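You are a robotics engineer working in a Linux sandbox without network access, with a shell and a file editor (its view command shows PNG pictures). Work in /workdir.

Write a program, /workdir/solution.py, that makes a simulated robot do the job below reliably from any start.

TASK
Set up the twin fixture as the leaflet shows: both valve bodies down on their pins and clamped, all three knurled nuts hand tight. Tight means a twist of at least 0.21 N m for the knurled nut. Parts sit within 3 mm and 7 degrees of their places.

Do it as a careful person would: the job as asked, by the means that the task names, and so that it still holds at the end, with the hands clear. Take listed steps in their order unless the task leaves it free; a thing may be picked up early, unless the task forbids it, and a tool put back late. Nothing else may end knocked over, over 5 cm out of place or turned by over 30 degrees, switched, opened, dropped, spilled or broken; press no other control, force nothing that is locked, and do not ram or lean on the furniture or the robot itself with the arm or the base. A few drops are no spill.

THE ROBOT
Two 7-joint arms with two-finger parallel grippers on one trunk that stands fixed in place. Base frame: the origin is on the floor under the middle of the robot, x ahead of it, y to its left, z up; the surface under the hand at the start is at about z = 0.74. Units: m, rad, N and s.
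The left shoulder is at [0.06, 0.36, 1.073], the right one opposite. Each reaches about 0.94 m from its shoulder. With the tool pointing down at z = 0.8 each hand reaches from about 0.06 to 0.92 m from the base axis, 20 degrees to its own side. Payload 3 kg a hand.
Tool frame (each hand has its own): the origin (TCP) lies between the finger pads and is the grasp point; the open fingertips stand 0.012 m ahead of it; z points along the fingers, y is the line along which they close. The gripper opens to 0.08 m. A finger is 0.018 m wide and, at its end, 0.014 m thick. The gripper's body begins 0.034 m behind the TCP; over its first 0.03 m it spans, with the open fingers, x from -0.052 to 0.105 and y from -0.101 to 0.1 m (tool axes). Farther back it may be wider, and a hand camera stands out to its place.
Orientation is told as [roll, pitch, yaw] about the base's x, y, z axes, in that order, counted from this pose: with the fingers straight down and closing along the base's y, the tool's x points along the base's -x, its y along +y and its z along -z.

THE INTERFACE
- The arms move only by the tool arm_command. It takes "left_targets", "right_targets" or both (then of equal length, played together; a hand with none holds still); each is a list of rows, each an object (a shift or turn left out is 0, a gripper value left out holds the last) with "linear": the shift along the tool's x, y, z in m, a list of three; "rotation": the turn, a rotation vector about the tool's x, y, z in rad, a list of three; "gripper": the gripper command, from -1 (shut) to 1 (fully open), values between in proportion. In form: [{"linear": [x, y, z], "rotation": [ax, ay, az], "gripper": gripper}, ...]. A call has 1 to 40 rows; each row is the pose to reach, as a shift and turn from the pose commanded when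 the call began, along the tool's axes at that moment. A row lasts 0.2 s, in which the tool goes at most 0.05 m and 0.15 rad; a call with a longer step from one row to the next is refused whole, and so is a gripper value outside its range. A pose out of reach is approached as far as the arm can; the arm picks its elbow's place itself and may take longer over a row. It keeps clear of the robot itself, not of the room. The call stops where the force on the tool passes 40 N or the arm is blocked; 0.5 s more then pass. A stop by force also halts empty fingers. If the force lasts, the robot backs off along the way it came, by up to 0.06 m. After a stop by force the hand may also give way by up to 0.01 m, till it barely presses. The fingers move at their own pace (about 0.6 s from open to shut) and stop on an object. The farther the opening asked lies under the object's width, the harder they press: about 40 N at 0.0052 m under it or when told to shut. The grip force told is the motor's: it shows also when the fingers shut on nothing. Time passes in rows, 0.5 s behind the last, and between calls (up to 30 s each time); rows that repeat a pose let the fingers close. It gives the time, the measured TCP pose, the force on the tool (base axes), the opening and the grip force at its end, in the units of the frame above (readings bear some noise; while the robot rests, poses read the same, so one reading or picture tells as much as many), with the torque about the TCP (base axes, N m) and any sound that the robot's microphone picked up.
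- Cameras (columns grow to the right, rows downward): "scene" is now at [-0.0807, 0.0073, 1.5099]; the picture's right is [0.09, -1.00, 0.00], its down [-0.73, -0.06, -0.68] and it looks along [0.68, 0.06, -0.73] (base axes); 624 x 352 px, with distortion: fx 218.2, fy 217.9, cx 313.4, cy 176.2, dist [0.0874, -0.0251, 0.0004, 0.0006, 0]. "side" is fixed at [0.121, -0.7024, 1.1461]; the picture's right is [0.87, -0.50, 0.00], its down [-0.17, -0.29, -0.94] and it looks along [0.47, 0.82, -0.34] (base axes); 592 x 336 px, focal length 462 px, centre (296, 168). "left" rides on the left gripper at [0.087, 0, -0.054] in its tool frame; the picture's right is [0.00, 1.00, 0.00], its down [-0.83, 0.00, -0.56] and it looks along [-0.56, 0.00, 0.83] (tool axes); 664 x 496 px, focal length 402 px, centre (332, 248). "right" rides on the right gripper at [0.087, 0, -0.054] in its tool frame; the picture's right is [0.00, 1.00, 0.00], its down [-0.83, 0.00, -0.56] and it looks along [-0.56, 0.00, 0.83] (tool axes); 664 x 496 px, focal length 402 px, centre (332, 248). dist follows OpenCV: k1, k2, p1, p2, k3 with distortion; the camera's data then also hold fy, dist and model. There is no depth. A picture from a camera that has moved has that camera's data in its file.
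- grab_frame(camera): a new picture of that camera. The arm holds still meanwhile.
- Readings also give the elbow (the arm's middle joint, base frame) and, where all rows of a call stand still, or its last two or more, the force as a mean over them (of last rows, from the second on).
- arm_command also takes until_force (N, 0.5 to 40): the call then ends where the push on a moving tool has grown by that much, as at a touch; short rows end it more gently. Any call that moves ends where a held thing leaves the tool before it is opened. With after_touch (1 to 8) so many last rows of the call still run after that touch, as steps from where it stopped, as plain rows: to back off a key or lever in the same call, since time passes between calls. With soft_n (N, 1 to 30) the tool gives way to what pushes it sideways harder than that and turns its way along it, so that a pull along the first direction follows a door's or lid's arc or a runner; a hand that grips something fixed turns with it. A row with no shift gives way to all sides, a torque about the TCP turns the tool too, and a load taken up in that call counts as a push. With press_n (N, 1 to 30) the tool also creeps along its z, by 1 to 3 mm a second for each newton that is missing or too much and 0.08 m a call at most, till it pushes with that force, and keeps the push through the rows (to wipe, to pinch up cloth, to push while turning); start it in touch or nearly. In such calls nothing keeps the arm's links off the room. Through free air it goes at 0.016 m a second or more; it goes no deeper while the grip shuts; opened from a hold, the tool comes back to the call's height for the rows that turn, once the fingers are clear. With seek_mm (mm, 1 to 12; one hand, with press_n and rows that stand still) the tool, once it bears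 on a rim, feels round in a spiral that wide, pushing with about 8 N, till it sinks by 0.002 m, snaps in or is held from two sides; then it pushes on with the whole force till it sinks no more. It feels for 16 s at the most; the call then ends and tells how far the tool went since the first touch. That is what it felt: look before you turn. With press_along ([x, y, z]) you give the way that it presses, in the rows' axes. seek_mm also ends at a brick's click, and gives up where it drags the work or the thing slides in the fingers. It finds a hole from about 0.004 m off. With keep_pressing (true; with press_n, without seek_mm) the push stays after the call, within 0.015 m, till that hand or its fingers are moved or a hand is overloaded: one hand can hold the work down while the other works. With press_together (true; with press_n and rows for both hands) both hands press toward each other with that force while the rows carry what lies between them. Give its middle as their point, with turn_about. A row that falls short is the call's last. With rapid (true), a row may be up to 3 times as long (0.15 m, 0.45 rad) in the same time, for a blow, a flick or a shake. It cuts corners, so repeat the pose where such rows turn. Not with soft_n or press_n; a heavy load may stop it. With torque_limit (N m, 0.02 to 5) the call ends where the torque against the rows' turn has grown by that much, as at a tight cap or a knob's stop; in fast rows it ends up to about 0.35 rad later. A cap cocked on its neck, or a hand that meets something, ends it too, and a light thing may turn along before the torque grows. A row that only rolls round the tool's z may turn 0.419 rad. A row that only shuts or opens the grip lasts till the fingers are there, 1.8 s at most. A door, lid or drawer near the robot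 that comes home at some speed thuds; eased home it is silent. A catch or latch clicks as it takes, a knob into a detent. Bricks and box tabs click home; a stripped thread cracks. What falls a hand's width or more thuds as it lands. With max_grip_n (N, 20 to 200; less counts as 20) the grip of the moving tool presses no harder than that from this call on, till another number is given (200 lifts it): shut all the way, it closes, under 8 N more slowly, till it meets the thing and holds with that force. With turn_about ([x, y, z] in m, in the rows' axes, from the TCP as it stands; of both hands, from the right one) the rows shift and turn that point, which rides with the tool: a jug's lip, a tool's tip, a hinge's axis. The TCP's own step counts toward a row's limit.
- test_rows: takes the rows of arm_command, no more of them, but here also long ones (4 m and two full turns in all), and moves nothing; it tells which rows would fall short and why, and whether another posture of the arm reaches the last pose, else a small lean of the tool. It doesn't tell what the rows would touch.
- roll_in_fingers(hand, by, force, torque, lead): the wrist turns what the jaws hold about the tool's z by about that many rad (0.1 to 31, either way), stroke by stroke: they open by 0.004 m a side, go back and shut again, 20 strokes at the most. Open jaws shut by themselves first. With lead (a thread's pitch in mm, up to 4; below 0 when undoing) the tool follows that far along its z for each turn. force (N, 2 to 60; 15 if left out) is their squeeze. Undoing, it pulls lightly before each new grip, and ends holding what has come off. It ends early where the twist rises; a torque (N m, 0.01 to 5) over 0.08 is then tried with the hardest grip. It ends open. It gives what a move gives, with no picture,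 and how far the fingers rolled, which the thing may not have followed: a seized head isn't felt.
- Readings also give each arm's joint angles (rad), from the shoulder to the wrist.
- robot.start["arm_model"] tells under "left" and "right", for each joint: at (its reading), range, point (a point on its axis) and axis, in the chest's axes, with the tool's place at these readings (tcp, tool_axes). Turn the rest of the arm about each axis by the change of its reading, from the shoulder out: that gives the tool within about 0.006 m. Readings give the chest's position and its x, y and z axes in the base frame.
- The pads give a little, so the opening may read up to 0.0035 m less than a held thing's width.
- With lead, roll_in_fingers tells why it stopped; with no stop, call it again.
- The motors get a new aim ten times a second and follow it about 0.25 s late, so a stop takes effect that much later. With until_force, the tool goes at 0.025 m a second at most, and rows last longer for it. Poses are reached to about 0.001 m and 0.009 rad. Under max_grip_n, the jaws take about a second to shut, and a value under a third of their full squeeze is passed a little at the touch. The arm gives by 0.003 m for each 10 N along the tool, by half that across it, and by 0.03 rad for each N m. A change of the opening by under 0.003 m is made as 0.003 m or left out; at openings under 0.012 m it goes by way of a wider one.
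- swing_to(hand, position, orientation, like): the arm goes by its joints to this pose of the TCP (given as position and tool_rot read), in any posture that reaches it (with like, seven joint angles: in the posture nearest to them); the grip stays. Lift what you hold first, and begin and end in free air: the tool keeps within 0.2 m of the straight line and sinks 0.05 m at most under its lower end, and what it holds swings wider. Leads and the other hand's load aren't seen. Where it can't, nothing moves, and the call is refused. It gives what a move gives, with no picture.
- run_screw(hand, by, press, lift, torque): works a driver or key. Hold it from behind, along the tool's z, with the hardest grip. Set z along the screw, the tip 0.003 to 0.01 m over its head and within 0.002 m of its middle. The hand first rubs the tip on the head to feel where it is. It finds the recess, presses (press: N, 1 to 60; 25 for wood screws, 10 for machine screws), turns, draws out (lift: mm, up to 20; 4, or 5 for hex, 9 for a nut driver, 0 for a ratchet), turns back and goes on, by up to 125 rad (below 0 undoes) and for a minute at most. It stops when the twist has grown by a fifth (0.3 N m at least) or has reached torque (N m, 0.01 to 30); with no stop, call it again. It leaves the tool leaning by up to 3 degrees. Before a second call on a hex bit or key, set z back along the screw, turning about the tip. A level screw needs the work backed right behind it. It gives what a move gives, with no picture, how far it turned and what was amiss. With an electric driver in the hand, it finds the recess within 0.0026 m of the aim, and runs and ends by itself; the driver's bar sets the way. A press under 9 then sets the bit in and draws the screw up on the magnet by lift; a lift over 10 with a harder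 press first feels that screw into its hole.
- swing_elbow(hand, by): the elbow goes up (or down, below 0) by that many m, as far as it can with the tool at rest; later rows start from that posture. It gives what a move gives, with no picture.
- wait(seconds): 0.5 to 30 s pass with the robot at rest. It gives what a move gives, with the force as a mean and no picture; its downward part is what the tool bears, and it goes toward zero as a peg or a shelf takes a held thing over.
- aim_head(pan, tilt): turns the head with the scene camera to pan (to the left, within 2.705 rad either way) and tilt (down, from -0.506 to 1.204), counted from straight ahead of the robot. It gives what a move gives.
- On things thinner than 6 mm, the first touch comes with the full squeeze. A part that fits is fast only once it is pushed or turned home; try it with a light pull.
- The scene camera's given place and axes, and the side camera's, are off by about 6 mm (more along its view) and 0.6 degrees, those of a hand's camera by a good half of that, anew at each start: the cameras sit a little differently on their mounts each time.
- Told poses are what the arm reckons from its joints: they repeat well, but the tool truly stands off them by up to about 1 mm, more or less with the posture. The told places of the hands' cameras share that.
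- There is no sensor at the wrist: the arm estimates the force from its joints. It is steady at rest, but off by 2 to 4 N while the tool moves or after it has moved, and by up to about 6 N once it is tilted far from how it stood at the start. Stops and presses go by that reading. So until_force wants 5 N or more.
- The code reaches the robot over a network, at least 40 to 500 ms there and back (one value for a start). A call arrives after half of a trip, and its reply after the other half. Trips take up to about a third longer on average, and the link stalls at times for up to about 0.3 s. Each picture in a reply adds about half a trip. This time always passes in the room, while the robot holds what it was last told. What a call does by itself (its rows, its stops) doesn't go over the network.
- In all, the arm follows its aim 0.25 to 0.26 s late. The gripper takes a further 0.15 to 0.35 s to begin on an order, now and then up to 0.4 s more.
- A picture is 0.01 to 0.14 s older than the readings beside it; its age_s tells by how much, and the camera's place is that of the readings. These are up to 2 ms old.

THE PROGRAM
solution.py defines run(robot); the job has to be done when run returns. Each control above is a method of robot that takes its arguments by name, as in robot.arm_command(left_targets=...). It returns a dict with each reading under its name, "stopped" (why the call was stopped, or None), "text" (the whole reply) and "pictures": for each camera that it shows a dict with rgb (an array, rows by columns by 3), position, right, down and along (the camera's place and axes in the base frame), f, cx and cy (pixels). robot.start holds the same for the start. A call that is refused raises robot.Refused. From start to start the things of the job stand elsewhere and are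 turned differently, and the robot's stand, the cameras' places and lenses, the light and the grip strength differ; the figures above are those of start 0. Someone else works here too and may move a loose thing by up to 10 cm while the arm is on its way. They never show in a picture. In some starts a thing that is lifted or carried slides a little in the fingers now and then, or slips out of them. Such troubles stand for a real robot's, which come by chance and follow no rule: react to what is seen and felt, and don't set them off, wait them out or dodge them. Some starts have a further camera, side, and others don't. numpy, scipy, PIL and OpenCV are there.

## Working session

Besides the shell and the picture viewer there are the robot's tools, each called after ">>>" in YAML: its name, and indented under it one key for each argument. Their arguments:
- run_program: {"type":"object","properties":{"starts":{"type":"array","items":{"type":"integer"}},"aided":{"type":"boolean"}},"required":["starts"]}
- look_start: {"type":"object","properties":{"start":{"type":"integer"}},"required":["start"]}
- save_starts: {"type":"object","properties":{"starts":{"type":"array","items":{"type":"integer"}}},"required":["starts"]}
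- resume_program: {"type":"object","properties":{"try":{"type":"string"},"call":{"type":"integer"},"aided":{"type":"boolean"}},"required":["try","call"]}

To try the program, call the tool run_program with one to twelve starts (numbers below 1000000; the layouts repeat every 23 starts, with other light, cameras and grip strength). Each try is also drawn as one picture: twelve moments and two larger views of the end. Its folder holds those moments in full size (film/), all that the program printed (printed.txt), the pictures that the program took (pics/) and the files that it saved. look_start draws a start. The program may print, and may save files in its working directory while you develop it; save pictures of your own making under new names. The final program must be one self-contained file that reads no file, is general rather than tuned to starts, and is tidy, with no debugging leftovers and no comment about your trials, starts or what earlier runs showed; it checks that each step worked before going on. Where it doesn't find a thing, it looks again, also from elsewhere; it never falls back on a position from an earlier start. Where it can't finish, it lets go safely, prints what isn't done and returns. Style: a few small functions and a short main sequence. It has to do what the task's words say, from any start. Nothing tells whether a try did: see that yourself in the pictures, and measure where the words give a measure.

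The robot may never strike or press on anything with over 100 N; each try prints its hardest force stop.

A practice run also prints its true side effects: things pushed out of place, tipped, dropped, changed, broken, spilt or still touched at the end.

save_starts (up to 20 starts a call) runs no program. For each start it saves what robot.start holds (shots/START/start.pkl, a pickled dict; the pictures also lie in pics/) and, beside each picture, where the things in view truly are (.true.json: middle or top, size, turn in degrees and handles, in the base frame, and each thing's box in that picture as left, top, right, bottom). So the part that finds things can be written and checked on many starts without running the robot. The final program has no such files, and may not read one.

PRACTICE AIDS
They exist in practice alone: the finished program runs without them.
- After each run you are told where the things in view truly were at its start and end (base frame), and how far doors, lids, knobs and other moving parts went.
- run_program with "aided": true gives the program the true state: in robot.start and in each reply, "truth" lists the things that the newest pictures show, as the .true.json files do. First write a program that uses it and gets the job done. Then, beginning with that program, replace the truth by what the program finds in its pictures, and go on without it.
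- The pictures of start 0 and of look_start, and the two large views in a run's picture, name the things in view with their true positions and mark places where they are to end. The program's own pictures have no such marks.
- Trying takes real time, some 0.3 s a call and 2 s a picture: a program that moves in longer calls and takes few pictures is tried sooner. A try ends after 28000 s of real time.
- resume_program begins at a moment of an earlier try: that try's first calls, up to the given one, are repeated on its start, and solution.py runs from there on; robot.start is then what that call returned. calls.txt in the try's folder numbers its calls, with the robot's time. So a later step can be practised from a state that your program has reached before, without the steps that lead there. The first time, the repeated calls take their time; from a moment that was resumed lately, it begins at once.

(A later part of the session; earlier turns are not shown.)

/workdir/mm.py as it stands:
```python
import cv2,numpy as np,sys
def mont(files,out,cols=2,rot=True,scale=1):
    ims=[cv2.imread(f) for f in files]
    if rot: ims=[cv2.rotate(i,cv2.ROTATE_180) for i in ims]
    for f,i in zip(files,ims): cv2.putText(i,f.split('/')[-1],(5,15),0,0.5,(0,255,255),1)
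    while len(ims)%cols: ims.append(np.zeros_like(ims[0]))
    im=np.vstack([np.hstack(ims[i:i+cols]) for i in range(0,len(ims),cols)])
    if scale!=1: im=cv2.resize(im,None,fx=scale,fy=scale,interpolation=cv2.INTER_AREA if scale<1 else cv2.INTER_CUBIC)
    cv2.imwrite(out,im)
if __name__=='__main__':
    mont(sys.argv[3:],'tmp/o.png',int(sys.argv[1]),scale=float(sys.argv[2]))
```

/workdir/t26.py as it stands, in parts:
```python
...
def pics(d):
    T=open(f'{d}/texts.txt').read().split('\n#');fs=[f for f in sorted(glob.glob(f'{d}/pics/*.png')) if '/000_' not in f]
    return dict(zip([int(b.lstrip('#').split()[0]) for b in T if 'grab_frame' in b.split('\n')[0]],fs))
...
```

```bash
cd /workdir; python3 brief.py runs/016_start{33,36,40,42,43,45} | grep -v "^Done" | cut -c1-200
```

```text
===== runs/016_start33
#35 t55 survey [539.2 0.6 759.4 0. leaflet 20 [('loca', 4), ('valv', 2), ('heel', 2), ('brid', 1), ('stra', 2), ('wash', 3), ('knur', 3)]
#74 t160 locating pin STOPOVER left c18.4 w18 (0.448,0.140,0.016) y-1 p-25 st0.330 w1.3 -> (0.491,-0.126,0.036) y-120 p65 st0.679 w-0.5
#112 t259 valve body left c0.6 w50 (0.411,0.322,0.017) y-103 p-0 st0.286 w-0.9 -> (0.539,0.051,0.047) y-90 p-0 st0.489 w-0.2
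#118 t275 STOP [467.9 47.8 800.5] 0.0 stopped in row 25 (left hand): the force on the tool passed its limit at 46 N (the readings are from after the stop)
valve body: stopped in row 25 (left hand): the force on the tool passed its limit at 46 N (the readings are from after the stop)
#126 t289 search -> False [(([442.3, 60.1, 749.4]), 1.0, 1)] 
#127 t289 valve body STOPOVER left c3.7 w70 (0.442,0.060,0.017) y-1 p-0 st0.412 w1.4 -> (0.380,0.121,0.017) y-135 p-0 st0.329 w-0.9
#202 t457 strap clamp right c0.5 w26 (0.499,-0.264,0.013) y-17 p-0 st0.379 w-1.3 -> (0.539,0.112,0.063) y90 p-0 st0.588 w0.0
#208 t469 STOP [ 445.6 -265.5 766.7] SLIP
#216 t481 search -> False [(([ 480. , -266.5, 745.4]), 0.97, 1)] 
#244 t545 washer right c0.0 w23 (0.626,-0.288,0.030) y46 p-0 st0.492 w-0.1 -> (0.539,0.001,0.077) y90 p-0 st0.514 w0.1
#257 t570 test: right hand would fall short: row 6, 7 (row 6: joint 1 at its end (1 is at the shoulder); short by 0.024 m and 0.035 rad; another posture of the arm reaches the last pose)
#259 t570 test: right hand would fall short: row 6, 7 (row 6: joint 1 at its end (1 is at the shoulder); short by 0.024 m and 0.017 rad; another posture of the arm reaches the last pose)
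#261 t570 test: right hand would fall short: row 6, 7 (row 6: joint 1 at its end (1 is at the shoulder); short by 0.024 m and 0.052 rad; another posture of the arm reaches the last pose)
#263 t570 test: right hand would fall short: row 6, 7 (row 6: joint 1 at its end (1 is at the shoulder); short by 0.024 m and 0.0 rad; another posture of the arm reaches the last pose)
#265 t570 test: right hand would fall short: row 6, 7 (row 6: joint 1 at its end (1 is at the shoulder); short by 0.024 m and 0.07 rad; another posture of the arm reaches the last pose)
#267 t570 test: right hand would fall short: row 6, 7 (row 6: joint 1 at its end (1 is at the shoulder); short by 0.024 m and 0.017 rad; another posture of the arm reaches the last pose)
#269 t570 test: right hand would fall short: row 7, 8 (row 7: joint 1 at its end (1 is at the shoulder); short by 0.024 m and 0.087 rad; another posture of the arm reaches the last pose)
#271 t570 test: right hand would fall short: row 6, 7 (row 6: joint 1 at its end (1 is at the shoulder); short by 0.024 m and 0.035 rad; another posture of the arm reaches the last pose)
#273 t570 test: right hand would fall short: row 7, 8 (row 7: joint 1 at its end (1 is at the shoulder); short by 0.024 m and 0.105 rad; another posture of the arm reaches the last pose)
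#275 t570 test: right hand would fall short: row 6, 7 (row 6: joint 1 at its end (1 is at the shoulder); short by 0.024 m and 0.052 rad; another posture of the arm reaches the last pose)
#277 t570 test: right hand would fall short: row 8, 9 (row 8: joint 1 at its end (1 is at the shoulder); short by 0.024 m and 0.122 rad; another posture of the arm reaches the last pose)
#279 t570 test: right hand would fall short: row 6, 7 (row 6: joint 1 at its end (1 is at the shoulder); short by 0.024 m and 0.07 rad; another posture of the arm reaches the last pose)
#281 t570 test: right hand would fall short: row 8, 9 (row 8: joint 1 at its end (1 is at the shoulder); short by 0.024 m and 0.14 rad; another posture of the arm reaches the last pose)
#283 t570 test: right hand would fall short: row 7, 8 (row 7: joint 1 at its end (1 is at the shoulder); short by 0.024 m and 0.087 rad; another posture of the arm reaches the last pose)
#285 t570 test: right hand would fall short: row 8, 9 (row 8: joint 1 at its end (1 is at the shoulder); short by 0.024 m and 0.157 rad; another posture of the arm reaches the last pose)
#287 t570 test: right hand would fall short: row 7, 8 (row 7: joint 1 at its end (1 is at the shoulder); short by 0.024 m and 0.105 rad; another posture of the arm reaches the last pose)
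#289 t570 test: right hand would fall short: row 9, 10 (row 9: joint 1 at its end (1 is at the shoulder); short by 0.024 m and 0.175 rad; another posture of the arm reaches the last pose)
#291 t570 test: right hand would fall short: row 8, 9 (row 8: joint 1, 7 at its end (1 is at the shoulder); short by 0.024 m and 0.122 rad; another posture of the arm reaches the last pose)
#293 t570 test: right hand would fall short: row 9, 10 (row 9: joint 1 at its end (1 is at the shoulder); short by 0.024 m and 0.192 rad; another posture of the arm reaches the last pose)
#295 t570 test: right hand would fall short: row 7, 8 (row 7: joint 1 at its end (1 is at the shoulder); short by 0.101 m and 0.297 rad; another posture of the arm reaches the last pose)
#447 t1246 twist 0.44 strokes 3 ['34']
#542 t1324 twist 0.44 strokes 3 ['34']
#638 t1415 twist 0.41 strokes 3 ['33']
#642 t1424 end
===== runs/016_start36
#35 t64 survey [589.5 1.1 760.3 0. leaflet 20 [('loca', 4), ('valv', 2), ('heel', 2), ('brid', 1), ('stra', 2), ('wash', 3), ('knur', 3)]
#49 t121 locating pin right c0.6 w8 (0.426,0.214,0.037) y105 p-0 st0.599 w0.0 -> (0.589,-0.027,0.045) y75 p-0 st0.544 w-0.0
#56 t143 in hand [ 0.1 0.1 -6.3] [ 0.1 0.1 -0. ] sc 0.88 w 6.0 true [(([ 0.6, -1.1, 0.5]), 46.0, 1)]
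#74 t182 locating pin ROUGH STOPOVER left c50.2 w34 (0.670,0.200,0.014) y-40 p-0 st0.555 w0.3 -> (0.439,0.274,0.014) y-40 p-0 st0.321 w0.3
locating pin: the grip missed
#87 t229 search -> False [(([646.2, 216.8, 749.2]), 0.76, 0)] 
#88 t229 locating pin ROUGH STOPOVER left c52.2 w31 (0.648,0.205,0.014) y-80 p-0 st0.532 w-0.4 -> (0.432,0.269,0.014) y-80 p-0 st0.315 w-0.4
#90 t259 located [ 0.2 -0.2 0. ] 0.4deg sc 0.46 loose 14 true [(([ 0.6, -0.6, -0.2]), 64.0, 90)]
#98 t277 locating pin STOPOVER left c20.6 w18 (0.429,0.281,0.017) y155 p-25 st0.394 w-2.6 -> (0.563,-0.153,0.037) y-150 p65 st0.639 w-1.0
#323 t1237 twist 0.49 strokes 1 ['37']
#374 t1291 twist 0.49 strokes 2 ['37']
#404 t1335 twist 0.46 strokes 1 ['36']
#408 t1345 end
===== runs/016_start40
#35 t65 survey [739.7 -50.4 760.1 0. leaflet 20 [('loca', 4), ('valv', 2), ('heel', 2), ('brid', 1), ('stra', 2), ('wash', 3), ('knur', 3)]
#36 t65 locating pin STOPOVER left c5.6 w8 (0.879,0.368,0.037) y0 p-10 st0.705 w0.8 -> (0.539,-0.009,0.037) y-75 p-10 st0.501 w0.1
#62 t167 locating pin left c5.3 w8 (0.612,0.437,0.039) y-45 p-5 st0.468 w-0.1 -> (0.739,-0.078,0.047) y-45 p-5 st0.708 w0.6
#75 t196 locating pin left c4.9 w8 (0.864,0.132,0.039) y-15 p-15 st0.707 w0.8 -> (0.739,-0.021,0.047) y-60 p-15 st0.655 w0.2
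#87 t225 test: left hand would fall short: row 3 (row 3: the arm is stretched; short by 0.004 m and 0.052 rad; another posture of the arm reaches the last pose)
#88 t225 test: left hand would fall short: row 3 (row 3: the arm is stretched; short by 0.006 m and 0.122 rad; another posture of the arm reaches the last pose)
#89 t225 locating pin left c7.9 w8 (0.828,0.021,0.039) y-180 p20 st0.703 w-1.9 -> (0.738,0.020,0.047) y-135 p20 st0.659 w-1.1
#166 t424 strap clamp STOPOVER right c2.5 w26 (0.708,-0.542,0.014) y37 p-0 st0.595 w0.1 -> (0.580,0.070,0.014) y-180 p-0 st0.597 w1.7
#178 t457 strap clamp right c0.5 w26 (0.580,0.070,0.014) y0 p-0 st0.597 w-1.5 -> (0.740,-0.161,0.064) y90 p-0 st0.623 w0.5
#184 t473 STOP [602.8 1.8 768. ] SLIP
#192 t486 search -> False [(([ 612.1, -206.1, 746.1]), 0.8, 1), (([595.8, 28. , 746.1]), 0.9, 1)] 
#244 t610 washer right c1.0 w23 (0.821,-0.329,0.031) y41 p-5 st0.668 w-0.1 -> (0.739,0.053,0.078) y30 p-5 st0.692 w-0.8
#250 t629 STOP [660.3 0.1 783.8] SLIP
#258 t642 search -> False [(([660.9, -24.6, 742.4]), 0.83, 1)] 
#303 t1036 knurled nut STOPOVER right c6.0 w30 (0.828,-0.102,0.018) y-178 p5 st0.714 w2.1 -> (0.580,0.150,0.018) y90 p5 st0.661 w0.0
knurled nut: it is not where it was seen
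#313 t1067 search -> False [(([ 832.8, -102.1, 749.4]), 0.55, -1)] 
#319 t1095 search -> False [(([834. , -99.6, 749.4]), 0.52, -1)] 
#320 t1095 knurled nut STOPOVER right c110.8 w30 (0.832,-0.100,0.016) y-180 p10 st0.706 w2.0 -> (0.694,0.070,0.036) y165 p10 st0.664 w1.5
knurled nut: it is not where it was seen
#330 t1133 search -> False [(([ 827.4, -102.2, 749.4]), 0.56, 1)] 
#331 t1133 knurled nut STOPOVER right c7.4 w30 (0.826,-0.102,0.021) y166 p10 st0.702 w1.8 -> (0.580,0.151,0.021) y90 p10 st0.674 w0.0
#450 t1444 twist 0.27 strokes 3 ['23']
#545 t1534 twist 0.35 strokes 3 ['23']
#641 t1638 twist 0.25 strokes 3 ['23']
#736 t1758 twist 0.22 strokes 3 ['23']
#831 t1877 twist 0.29 strokes 3 ['23']
#835 t1886 end
===== runs/016_start42
#35 t59 survey [690. 99.7 759.8 0. leaflet 20 [('loca', 4), ('valv', 2), ('heel', 2), ('brid', 1), ('stra', 2), ('wash', 3), ('knur', 3)]
#36 t59 locating pin left c1.6 w8 (0.783,0.052,0.037) y-30 p-10 st0.673 w0.7 -> (0.689,0.029,0.045) y-60 p-10 st0.602 w0.2
#40 t95 feel True [ 0. -0. 6.7] F [0.7, -0.9, -0.4]
locating pin: the fingers met something
#48 t108 search -> False [(([629.2, 492.2, 756.8]), 0.98, 1), (([593.1, 449.1, 756.8]), 0.96, 1), (([466. , 422.5, 756.8]), 0.91, 1)
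#171 t378 strap clamp STOPOVER right c6.4 w70 (0.784,-0.079,0.013) y137 p-0 st0.698 w1.2 -> (0.530,-0.180,0.013) y135 p-0 st0.430 w1.2
#222 t498 washer right c4.1 w23 (0.785,-0.185,0.030) y40 p-20 st0.615 w-0.3 -> (0.688,0.202,0.077) y45 p-20 st0.695 w-0.7
#298 t1094 twist 0.48 strokes 1 ['44']
#387 t1178 twist 0.50 strokes 3 ['44']
#441 t1231 twist 0.56 strokes 2 ['44']
#445 t1239 end
===== runs/016_start43
#35 t62 survey [639. -0.3 759.6 0. leaflet 20 [('loca', 4), ('valv', 2), ('heel', 2), ('brid', 1), ('stra', 2), ('wash', 3), ('knur', 3)]
#48 t108 locating pin left c1.0 w8 (0.753,0.186,0.037) y-30 p5 st0.650 w0.5 -> (0.639,-0.029,0.045) y-60 p5 st0.631 w0.3
#54 t121 STOP [700.8 63.7 811.1] SLIP
#62 t133 search -> False [(([588. , 342.4, 756.6]), 0.95, 1), (([633.4, 440.4, 756.6]), 0.92, 1), (([712.7, 85. , 756.6]), 0.62, 1)
#75 t156 locating pin left c0.6 w8 (0.588,0.342,0.037) y-60 p-0 st0.449 w-0.2 -> (0.639,0.028,0.045) y-75 p-0 st0.585 w-0.0
#81 t168 STOP [578.2 310.6 788.3] SLIP
#89 t181 search -> False [(([633.4, 440.4, 756.6]), 0.92, 1), (([565.7, 311.4, 748.5]), 0.75, 0)] 
#90 t181 locating pin left c0.6 w8 (0.633,0.440,0.037) y-45 p-0 st0.499 w-0.1 -> (0.639,0.028,0.045) y-75 p-0 st0.585 w-0.0
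#96 t194 STOP [618.1 391.2 807.5] SLIP
#104 t208 search -> False [(([565.7, 311.4, 748.5]), 0.75, 0), (([584.6, 602.8, 748.5]), 0.76, 0)] 
#105 t208 locating pin STOPOVER left c15.9 w18 (0.577,0.604,0.016) y-11 p-25 st0.448 w0.2 -> (0.589,-0.126,0.044) y-135 p65 st0.674 w-0.8
#113 t241 in hand [0.8 0.8 0. ] [-0. 8. -0.] sc 0.67 w 16.5 true [(([-0. , -0.3, 0.7]), 157.0, 180)]
#117 t247 locating pin left c0.7 w8 (0.595,-0.120,0.057) y-105 p-0 st0.635 w-0.3 -> (0.639,0.028,0.045) y-75 p-0 st0.585 w-0.0
#123 t259 STOP [570.3 -36.4 807.7] SLIP
#131 t274 search -> False [(([565.7, 311.4, 748.5]), 0.75, 0), (([ 529.2, -125.1, 748.5]), 0.81, 0)] 
#132 t274 locating pin STOPOVER left c15.6 w18 (0.522,-0.121,0.016) y-32 p-30 st0.522 w1.0 -> (0.590,-0.125,0.045) y-135 p60 st0.668 w-0.8
#156 t336 locating pin STOPOVER left c16.3 w18 (0.560,0.304,0.015) y-131 p40 st0.394 w-1.4 -> (0.593,0.126,0.046) y-75 p-50 st0.448 w-0.1
#164 t360 in hand [ 0.4 -1.4 -0.4] [-0. -2.9 0. ] sc 0.63 w 16.4 true [(([0.9, 1.9, 0.4]), 34.0, 0)]
#193 t419 valve body right c0.6 w50 (0.469,0.207,0.018) y135 p-0 st0.621 w0.6 -> (0.639,0.050,0.048) y90 p-0 st0.627 w0.2
#199 t432 STOP [475.5 130.5 786.6] SLIP
#208 t453 search -> False [(([471.7, 162.7, 749.6]), 0.99, 1)] 
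#392 t1266 twist 0.49 strokes 1 ['32']
#487 t1350 twist 0.40 strokes 3 ['32']
#514 t1385 twist 0.47 strokes 1 ['32']
#518 t1394 end
===== runs/016_start45
#35 t58 survey [589.7 -0.3 759.4 0. leaflet 20 [('loca', 4), ('valv', 2), ('heel', 2), ('brid', 1), ('stra', 2), ('wash', 3), ('knur', 3)]
#74 t166 locating pin left c0.5 w8 (0.477,0.374,0.036) y-59 p-0 st0.341 w-0.3 -> (0.590,0.072,0.044) y-60 p-0 st0.522 w0.2
#82 t186 feel True [ 0.5 0.8 12.2] F [2.2, 0.0, 1.2]
#355 t1090 twist 0.39 strokes 3 ['30']
#412 t1141 twist 0.50 strokes 2 ['31']
#508 t1233 twist 0.40 strokes 3 ['30']
#512 t1242 end
```

```bash
cd /workdir; grep -n "^#22[3-9] \|^#23[0-5] " runs/016_start25/log.txt | cut -c1-200; awk '/^#231 /,/^#233 /' runs/016_start25/texts.txt | grep -v "^left\|chest\|head\|elbow" | cut -c1-400; cat > t35.py <<'E'
# t35.py cols run:call ... montage of the pictures at/after those calls
from t26 import *
fs=[]
for a in sys.argv[2:]:
    d,n=a.split(':');P=pics('runs/'+d);fs.append(P[min(k for k in P if k>=int(n))])
os.system(f'python3 mm.py {sys.argv[1]} {1 if int(sys.argv[1])<3 else 0.7} '+' '.join(fs))
E
python3 t35.py 3 016_start25:230 016_start25:235 016_start25:237 016_start32:154 016_start32:156 016_start32:158 016_start32:186 016_start32:199 016_start32:203
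```

```text
76:#223 t489 knurled nut right c0.0 w30 (0.513,-0.432,0.018) y30 p-0 st0.386 w-0.1 -> (0.589,-0.154,0.093) y60 p-0 st0.481 w-0.1
77:#225 t495    located [ 0.3 -0.3  0. ] 0.0deg sc 0.63 loose 3  true [(array([ 0.9,  0.4, -0.3]), 84.0, 0)]
78:#230 t506    in hand [0.2 0.3 0.2] [-0.   0.3 -0. ] sc 0.87 w 29.4  true [(array([ 0. , -0.4,  0.2]), 114.0, 0)]
79:#231 t509    feel False [-0.4 -0.7 -0.7] F [0.3, -2.5, 3.8]
80:#232 t515    roll [ 589.1 -152.   830.3] 1.92 2 the force on the tool passed its limit at 40 N (the readings are from after the stop); the commanded pose is now the measured one
81:#235 t517    seated False [-0.5  0.4  0. ] 0.28  true [(array([0.8, 0.1, 6.7]), -18.0, 0)]
#231 arm_command {'right_targets': 10, 'until_force': 8}
clock: 509.0
right_position: [0.59, -0.1541, 0.8325]
right_tool_rot: [0.0, -0.009, 1.045]
right_force: [0.3, -2.5, 3.8]
right_wrist_torque: [0.05, 0.08, -0.03]
right_width: 0.0295
right_finger_force: 21.0
right_joint angles: [-0.808, 1.145, 1.276, 2.051, -1.299, 1.122, 0.072]
right joints allow a turn about the tool's z of: [3.491, -3.665]
#232 roll_in_fingers {'hand': 'right', 'by': 31, 'torque': 0.22, 'lead': 1.25}
clock: 515.0
right_position: [0.5891, -0.152, 0.8303]
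right_tool_rot: [0.0, 0.012, -1.105]
right_force: [-3.3, 0.2, -0.3]
right_wrist_torque: [0.18, -0.1, 0.04]
right_width: 0.0288
right_finger_force: 21.4
right_joint angles: [-0.63, 0.817, 1.021, 2.077, -0.969, 0.838, 2.089]
stops so far: 1, the hardest at 40 N
stopped: the force on the tool passed its limit at 40 N (the readings are from after the stop); the commanded pose is now the measured one
fingers rolled: 1.92
strokes: 2
#233 arm_command {'right_targets': 1, 'max_grip_n': 40}
```

View /workdir/tmp/o.png

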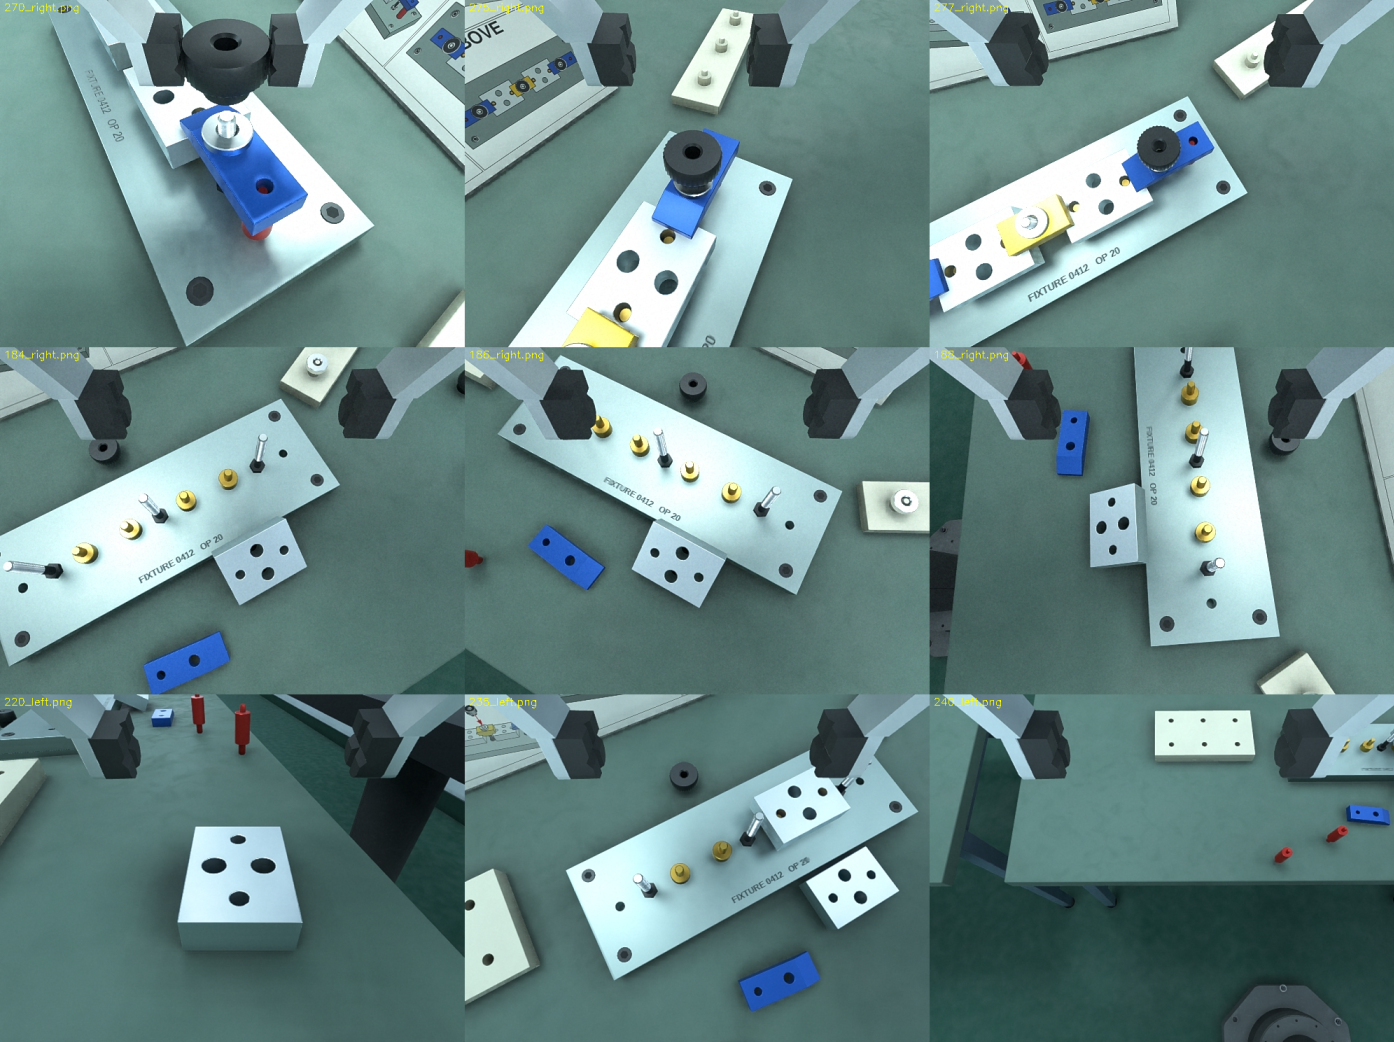

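```bash
cd /workdir; sed -n '/^#303 /,/^#345 /p' runs/016_start40/log.txt | cut -c1-250 | grep -v "seated False"; sed -n '/^#36 /,/^#62 /p' runs/016_start42/log.txt | cut -c1-250| grep -v "seated False"; awk '/^#256 /,/^#257 /' runs/016_start33/texts.txt | grep "right_pos\|right_joint\|right_elb\|right_tool"; awk '/^#29[6-9] /,/^#300 /' runs/016_start33/texts.txt | grep "^#\|right_pos\|right_joint\|right_elb\|right_tool" | cut -c1-150;  grep -n "^#29[6-9]\|^#30[0-9]" runs/016_start33/log.txt | cut -c1-150; python3 t35.py 3 016_start40:305 016_start40:309 016_start40:311 016_start40:322 016_start40:333 016_start42:38 016_start42:44 016_start42:46 016_start42:48
```

```text
#303 t1036 knurled nut STOPOVER right c6.0 w30 (0.828,-0.102,0.018) y-178 p5 st0.714 w2.1 -> (0.580,0.150,0.018) y90 p5 st0.661 w0.0
knurled nut: it is not where it was seen
#313 t1067    search -> False [(array([ 832.8, -102.1,  749.4]), 0.55, -1)] TRUE [([0.74, -0.05, 0.816], 0), ([0.74, -0.154, 0.816], 0)]
#319 t1095    search -> False [(array([834. , -99.6, 749.4]), 0.52, -1)] TRUE [([0.74, -0.05, 0.816], 0), ([0.74, -0.154, 0.816], 0)]
#320 t1095 knurled nut STOPOVER right c110.8 w30 (0.832,-0.100,0.016) y-180 p10 st0.706 w2.0 -> (0.694,0.070,0.036) y165 p10 st0.664 w1.5
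knurled nut: it is not where it was seen
#330 t1133    search -> False [(array([ 827.4, -102.2,  749.4]), 0.56, 1)] TRUE [([0.74, -0.05, 0.816], 0), ([0.74, -0.154, 0.816], 0)]
#331 t1133 knurled nut STOPOVER right c7.4 w30 (0.826,-0.102,0.021) y166 p10 st0.702 w1.8 -> (0.580,0.151,0.021) y90 p10 st0.674 w0.0
#333 t1142    located [1.  0.2 0. ] 0.0deg sc 0.62 loose 1 
#338 t1156    in hand [ 0.  -0.1 -0.3] [-0.  1. -0.] sc 0.67 w 29.4 
#339 t1159    feel False [ 1.1 -1.  -0.7] F [-0.9, -1.3, 4.7]
#343 t1170 knurled nut left c0.0 w30 (0.580,0.150,0.018) y-60 p-0 st0.485 w0.1 -> (0.740,0.054,0.093) y-75 p-0 st0.658 w-0.1
#345 t1176    located [ 0.8 -0.8  0. ] 0.0deg sc 0.66 loose 1 
#36 t59 locating pin left c1.6 w8 (0.783,0.052,0.037) y-30 p-10 st0.673 w0.7 -> (0.689,0.029,0.045) y-60 p-10 st0.602 w0.2
#38 t90    located [-0.3  1.2  0. ] 0.0deg sc 0.95 loose 17  true [(array([-0. , -0.3,  0.2]), -15.0, 0)]
#40 t95    feel True [ 0.  -0.   6.7] F [0.7, -0.9, -0.4]
locating pin: the fingers met something
#48 t108    search -> False [(array([629.2, 492.2, 756.8]), 0.98, 1), (array([593.1, 449.1, 756.8]), 0.96, 1), (array([466. , 422.5, 756.8]), 0.91, 1), (array([784.3,  52.2, 756.8]), 0.86, 1)] TRUE [([0.593, 0.448, 0.757], 0), ([0.467, 0.422, 0.757],
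#49 t108 locating pin left c0.9 w8 (0.466,0.422,0.037) y-30 p-0 st0.335 w0.1 -> (0.690,0.028,0.045) y-75 p-0 st0.630 w-0.0
#51 t116    located [ 0.7 -1.2  0. ] 0.0deg sc 0.92 loose 17  true [(array([0.3, 0.7, 0.2]), 79.0, 0)]
#56 t131    in hand [ 0.  -0.2  0. ] [ 0.   0.2 -0. ] sc 0.85 w 6.9  true [(array([0.1, 0.3, 0.3]), 31.0, 0)]
#57 t135    feel False [ 0.4 -0.1  0.2] F [-2.3, 0.6, 6.1]
#60 t137    seated True [ 0.4 -0.8  0. ] 0.85  true [(array([0. , 0.3, 0.2]), 31.0, 0)]
#61 t137 locating pin left c1.7 w8 (0.593,0.449,0.037) y0 p-0 st0.461 w0.6 -> (0.690,0.072,0.045) y-75 p-0 st0.610 w-0.1
#63 t143    located [ 0.1 -1.   0. ] 0.0deg sc 0.96 loose 16  true [(array([-0.2, -0.1,  0.2]), -179.0, 0)]
#68 t157    in hand [-0.   0.5 -0. ] [-0.1  0.1 -0. ] sc 0.60 w 6.9  true [(array([-0.4,  0.7,  0.3]), 112.0, 0)]
#69 t161    feel False [0.9 0.6 0.2] F [-1.3, -0.7, 6.7]
#72 t164    seated True [ 0.5 -0.5 -0. ] 0.61  true [(array([0. , 0.3, 0.2]), 111.0, 0)]
#73 t164 locating pin left c0.6 w8 (0.629,0.492,0.037) y-46 p-0 st0.504 w-0.2 -> (0.690,0.128,0.045) y-75 p-0 st0.589 w-0.2
#75 t170    located [ 0.1 -1.8  0. ] 0.0deg sc 0.92 loose 15  true [(array([-0.3,  0.6,  0.2]), 107.0, 0)]
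#80 t183    in hand [ 0.1 -0.3  0.1] [-0.   0.6  0. ] sc 0.72 w 6.9  true [(array([-0.6,  1.6,  0.4]), 76.0, 0)]
#81 t187    feel False [ 0.5 -0.1 -0.5] F [-0.1, -1.1, 4.5]
#84 t190    seated True [ 0.4 -0.2 -0. ] 0.84  true [(array([0. , 0.3, 0.2]), 76.0, 0)]
#85 t190 locating pin left c1.7 w8 (0.784,0.052,0.037) y-166 p5 st0.691 w-1.7 -> (0.690,0.171,0.045) y-45 p5 st0.591 w0.3
#87 t195    located [-1.1 -0.1  0. ] 0.0deg sc 0.93 loose 14  true [(array([ 0.8, -0.1,  0.2]), -15.0, 0)]
#93 t211    in hand [-0.1 -0.1  0. ] [0.2 0.4 0. ] sc 0.88 w 6.9  true [(array([-0.5,  0.2,  0.3]), 106.0, 1)]
#94 t215    feel True [ 0.3  0.2 -0.5] F [2.8, -0.3, 1.3]
#97 t218    seated True [ 0.2  0.1 -0. ] 0.9  true [(array([0. , 0.3, 0.2]), 106.0, 0)]
#98 t218 valve body left c0.7 w50 (0.533,0.153,0.018) y-18 p-0 st0.442 w0.9 -> (0.690,0.049,0.048) y-90 p-0 st0.620 w-0.3
#100 t221    located [ 1.2 -2.1  0. ] 0.0deg sc 1.00 loose 13  true [(array([-0.5, -0. ,  0.2]), 162.0, 0)]
#105 t234    in hand [ 0.  -0.3  0.2] [-0.2 -0.1  0.2] sc 0.97 w 49.8  true [(array([-0.4,  0.6,  0.2]), 90.0, 0)]
#106 t238    feel True [0.9 0.5 0.4] F [-0.9, -0.4, 2.7]
#109 t241    seated True [ 0.5 -0.4 -0.2] 0.98  true [(array([ 0. , -0.1,  0.2]), 90.0, 0)]
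#110 t241 valve body left c0.8 w50 (0.576,0.255,0.018) y21 p-0 st0.452 w1.4 -> (0.690,0.150,0.048) y-90 p-0 st0.581 w-0.5
#112 t246    located [ 1.2 -1.9  0. ] 0.2deg sc 0.98 loose 12  true [(array([-0.1, -0.1,  0.2]), 21.0, 0)]
#117 t262    in hand [-0.  -0.3  0.2] [-0.2 -0.  -0. ] sc 0.94 w 49.8  true [(array([-0.1, -0.2,  0.7]), -90.0, 1)]
#118 t266    feel False [0.7 0.1 0.3] F [0.0, -2.0, 3.4]
#121 t269    seated True [ 0.7 -0.7 -0.3] 0.95  true [(array([ 1. , -0.3,  0.2]), -90.0, 0)]
#122 t269 heel post left c0.9 w16 (0.819,0.346,0.039) y-87 p5 st0.679 w-0.7 -> (0.690,-0.035,0.047) y-60 p5 st0.676 w0.3
#124 t273    located [ 0.2 -0.6  0. ] 0.0deg sc 0.96 loose 11  true [(array([-0.6,  0. , -0.3]), -113.0, 0)]
#129 t287    in hand [ 0.2 -0.2  0.1] [-0.   0.2  0. ] sc 0.98 w 14.9  true [(array([-0.8,  0.9,  0.5]), -85.0, 0)]
#130 t291    feel False [0.3 0.6 0.1] F [0.0, -2.7, 3.7]
#133 t294    seated True [0.1 0.1 0. ] 0.9  true [(array([ 0. ,  0.3, -0.3]), -85.0, 0)]
#134 t294 heel post left c0.4 w16 (0.672,0.590,0.039) y-30 p-0 st0.573 w-0.1 -> (0.690,0.234,0.047) y-75 p-0 st0.560 w-0.3
#136 t301    located [ 0.8 -0.2  0. ] 0.0deg sc 0.99 loose 10  true [(array([ 0.2, -0.2, -0.3]), -83.0, 0)]
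#141 t314    in hand [-0.   0.2  0.1] [0.  0.6 0. ] sc 0.88 w 14.9  true [(array([-0.5,  1. ,  0.8]), -127.0, 0)]
#142 t318    feel False [ 0.6  0.1 -0. ] F [0.7, -0.4, 5.4]
#145 t321    seated True [ 0.3 -0.   0. ] 0.9  true [(array([ 0. ,  0.3, -0.3]), -128.0, 0)]
#146 t321 bridge clamp left c0.3 w26 (0.518,0.052,0.018) y-117 p-0 st0.477 w-0.7 -> (0.690,0.100,0.063) y-90 p-0 st0.597 w-0.4
#148 t325    located [0.1 0.4 0. ] 0.0deg sc 1.00 loose 9  true [(array([-0.4,  0.5, -0.3]), 63.0, 0)]
#153 t336    in hand [ 0.  -0.7  0.2] [-0.  -0.1  0. ] sc 0.86 w 25.7  true [(array([-0. ,  0.3,  0.6]), 90.0, 0)]
#154 t342    feel True [1.1 0.1 0.1] F [0.6, -0.9, 0.3]
#157 t344    seated True [-0.3 -0.4 -0. ] 0.92  true [(array([ 0. , -0.7, -0.3]), 90.0, 0)]
#159 t351 strap clamp right c0.4 w26 (0.527,-0.258,0.014) y-8 p-0 st0.406 w-1.1 -> (0.690,-0.011,0.064) y90 p-0 st0.635 w0.3
#161 t356    located [ 0.2 -0.6  0. ] 0.1deg sc 0.73 loose 8  true [(array([-1.4,  0.4,  0.2]), -8.0, 0)]
#166 t369    in hand [-0.   0.1  0.2] [-0.  -0.  -0.2] sc 0.73 w 25.7  true [(array([-0.5, -0.4,  0.5]), 90.0, 0)]
#167 t375    feel False [ 0.9  0.6 -0.3] F [0.1, -3.3, 5.1]
#170 t378    seated True [-0.2  0.9 -0.1] 0.83  true [(array([0. , 0.3, 0.2]), 90.0, 0)]
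#171 t378 strap clamp STOPOVER right c6.4 w70 (0.784,-0.079,0.013) y137 p-0 st0.698 w1.2 -> (0.530,-0.180,0.013) y135 p-0 st0.430 w1.2
#173 t384    located [0.2 2.1 0. ] 0.3deg sc 0.97 loose 7  true [(array([-0.6, -1. ,  0.2]), -133.0, 0)]
#178 t396    in hand [-0.5  0.5  0.2] [ 0.2 -0.2 -0.1] sc 0.83 w 69.3  true [(array([-0.2, -0.9,  0.8]), -135.0, 0)]
#179 t399    feel True [ 1.3 -0.   0.1] F [-1.2, -1.4, 1.8]
#183 t407 strap clamp left c0.3 w26 (0.530,-0.180,0.014) y-135 p-0 st0.638 w-0.7 -> (0.690,0.211,0.064) y-90 p-0 st0.563 w-0.6
#185 t415    located [ 0.8 -0.7  0. ] 0.4deg sc 0.99 loose 7  true [(array([0.3, 1. , 0.2]), -135.0, 0)]
#191 t431    in hand [-0.   0.4  0.9] [-0.   0.  -0.2] sc 0.60 w 25.7  true [(array([-0.1,  0.2, -0.3]), -90.0, 0)]
#192 t437    feel False [0.6 0.5 0.2] F [-0.4, -0.7, 3.5]
#195 t440    seated True [ 0.6 -0.2 -0.1] 0.88  true [(array([0. , 0.3, 0.2]), -90.0, 0)]
#197 t446 washer right c0.0 w23 (0.808,-0.301,0.031) y55 p-0 st0.670 w0.1 -> (0.690,-0.004,0.077) y90 p-0 st0.637 w0.3
#199 t452    located [2.  0.9 0. ] 0.0deg sc 0.80 loose 6  true [(array([-1.4, -0.8,  0.4]), -80.0, 0)]
#204 t465    in hand [-0.   0.6  0.2] [ 0.1 -1.3 -0. ] sc 0.78 w 21.5  true [(array([-0.4, -2.3,  0.6]), -46.0, 0)]
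#205 t469    feel False [ 0.9  0.9 -2.1] F [0.0, -0.1, 2.3]
#208 t472    seated True [0.3 0.9 0. ] 0.53  true [(array([ 0. , -0.7, -0.1]), -46.0, 0)]
#209 t472 washer right c0.5 w23 (0.798,-0.242,0.031) y55 p-0 st0.666 w0.0 -> (0.690,0.100,0.077) y90 p-0 st0.694 w0.2
#211 t476    located [1.3 0.8 0. ] 0.0deg sc 0.77 loose 5  true [(array([-1.3, -0.8,  0.4]), -80.0, 0)]
#217 t492    in hand [-0.1  0.1  0. ] [-0.  -0.8 -0. ] sc 0.81 w 21.5  true [(array([-0.5, -0.4,  0.6]), -44.0, 1)]
#218 t496    feel False [ 0.8 -0.2 -2.8] F [-0.9, -1.1, 0.3]
#221 t498    seated True [-0.1  0.4 -0. ] 0.5  true [(array([ 0. , -0.7, -0.1]), -44.0, 0)]
#222 t498 washer right c4.1 w23 (0.785,-0.185,0.030) y40 p-20 st0.615 w-0.3 -> (0.688,0.202,0.077) y45 p-20 st0.695 w-0.7
#224 t508    located [1.6 0.8 0. ] 0.0deg sc 0.70 loose 4  true [(array([-1.2, -0.9,  0.4]), -80.0, 0)]
#230 t525    in hand [-0.   0.1  0.1] [-0.  -0.7  0. ] sc 0.55 w 21.8  true [(array([-0.3, -1. ,  0.3]), -74.0, 0)]
#231 t529    feel False [ 0.7 -0.2 -0.4] F [-1.5, -2.8, 4.2]
#234 t532    seated True [-0.6 -0.1  0. ] 0.66  true [(array([ 0. , -0.7, -0.1]), -74.0, 0)]
#235 t532 knurled nut right c0.0 w30 (0.706,-0.180,0.018) y32 p-0 st0.593 w-0.5 -> (0.690,-0.004,0.093) y75 p-0 st0.636 w0.0
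#237 t538    located [1.2 1.6 0. ] 0.0deg sc 0.60 loose 3 
#242 t549    in hand [0.1 0.4 0.2] [-0.   0.4  0. ] sc 0.85 w 29.0 
#243 t552    feel True [ 0.9  0.5 -0.5] F [1.1, -1.5, 1.6]
#244 t617    roll [690.1  -4.6 827.5] 18.5 7 None
#245 t682    roll [689.8  -5.2 825.3] 15.708 6 None
#246 t708    roll [689.5  -4.6 824.3] 2.356 3 the twist at the wrist rose to the torque asked for
#249 t711    seated True [ 0.3  0.4 -0.1] 0.61 
#250 t711 knurled nut right c0.4 w30 (0.629,-0.176,0.018) y61 p-0 st0.522 w-0.0 -> (0.690,0.100,0.093) y75 p-0 st0.693 w-0.1
#252 t714    located [1.2 0.7 0. ] 0.0deg sc 0.71 loose 2  true [(array([-0.6, -0. , -0.1]), -162.0, 0)]
#257 t727    in hand [0.2 0.8 0.1] [-0.   0.9  0. ] sc 0.72 w 28.7  true [(array([-0.2, -0.6,  0.4]), -148.0, 0)]
#258 t730    feel True [ 0.7 -0.3 -0.1] F [1.9, -2.0, 0.5]
#259 t795    roll [690.3  99.4 827.9] 18.326 7 None
#260 t859    roll [689.8 100.2 824.5] 15.708 6 None
#261 t885    roll [690.2  99.6 824.2] 1.868 3 the twist at the wrist rose to the torque asked for
#264 t888    seated True [ 0.2  0.5 -0.1] 0.6  true [(array([ 0. ,  0.3, -0.1]), -88.0, 0)]
#266 t895 knurled nut left c0.1 w30 (0.577,0.038,0.018) y-31 p-0 st0.532 w0.8 -> (0.690,0.204,0.093) y-60 p-0 st0.562 w-0.0
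#268 t902    located [ 0.7 -0.2  0. ] 0.0deg sc 0.70 loose 1  true [(array([-0.3,  0.1, -0.1]), -19.0, 0)]
#273 t914    in hand [-0.5  0.8 -0.1] [ 0.1  0.6 -0. ] sc 0.88 w 28.7  true [(array([-0.2, -0.5, -0.1]), -48.0, 0)]
#274 t916    feel False [0.2 0.6 0. ] F [-2.2, -1.4, 3.9]
#275 t982    roll [690.6 203.6 830.1] 18.85 7 None
#276 t1045    roll [690.  204.3 827.7] 15.533 6 None
#277 t1071    roll [689.7 203.6 826.9] 1.955 3 the twist at the wrist rose to the torque asked for
#280 t1074    seated True [-0.1  0.1 -0.1] 0.67  true [(array([ 0. ,  0.3, -0.1]), 1.0, 0)]
#298 t1094    twist 0.48 10 1 2 11 -2 -5 -10 -2 |44| 22 52 58 46 43 45 |0|
#301 t1097    seated True [ 0.4  0.1 -0. ] 0.66 
#387 t1178    twist 0.50 7 4 10 20 10 10 5 5 |44| 22 16 22 17 25 29 27 33 31 14 20 27 43 47 47 59 49 55 54 42 |0| 19 15 15 -2 -3 0 6 7 |44| 48 53 46 45 56 56 39 63 43 58 54 45 35 44 22 22 24 2 13 11 |0| 4 7 0 7 0 7 6 -7 |44| 47 45 41 38 41 25 20 23 2
#390 t1181    seated True [ 0.1 -0.2 -0.1] 0.69  true [(array([ 0. ,  0.3, -0.1]), -156.0, 0)]
#441 t1231    twist 0.56 19 19 18 10 7 9 9 13 |44| 35 27 40 41 43 39 42 44 44 46 54 63 41 42 46 29 44 39 38 50 |0| 6 -5 -12 1 6 -3 1 -11 |44| 21 16 3 7 34 44 61 60 70 |0|
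#444 t1233    seated True [ 0.1 -0.  -0.2] 0.68  true [(array([ 0. ,  0.3, -0.1]), -36.0, 0)]
Done: all parts are seated and the nuts are tight.
#445 t1239 end
#296 test_rows {'right_targets': 4}
#297 test_rows {'right_targets': 7}
#298 arm_command {'right_targets': 13}
right_position: [0.6481, -0.2331, 0.8322]
right_tool_rot: [-0.002, -0.258, 1.045]
right_joint angles: [2.176, -1.098, -1.974, 2.042, -1.223, 0.771, -0.183]
right_elbow: [0.2911, -0.56, 1.1881]
#299 grab_frame {'camera': 'right'}
#300 arm_command {'right_targets': 1}
111:#297 t570 washer right c2.2 w23 (0.646,-0.232,0.030) y60 p-15 st0.492 w0.0 -> (0.539,0.103,0.077) y90 p-15 st0.548 w0.0
112:#299 t586    located [-1.2 -0.5  0. ] 0.0deg sc 0.78 loose 4  true [(array([ 0.8, -0.9,  0.8]), -110.0, 0)]
113:#305 t603    in hand [0.1 0.5 0.1] [-0.1 -1.   0. ] sc 0.59 w 21.6  true [(array([ 0.3, -1.5,  1.4]), -80.0, 1)]
114:#306 t607    feel False [ 0.3  0.4 -1.5] F [0.6, -0.9, 2.9]
115:#309 t609    seated True [-0.1 -0.7  0. ] 0.61  true [(array([ 0.5, -1.6,  0.3]), -80.0, 0)]
```

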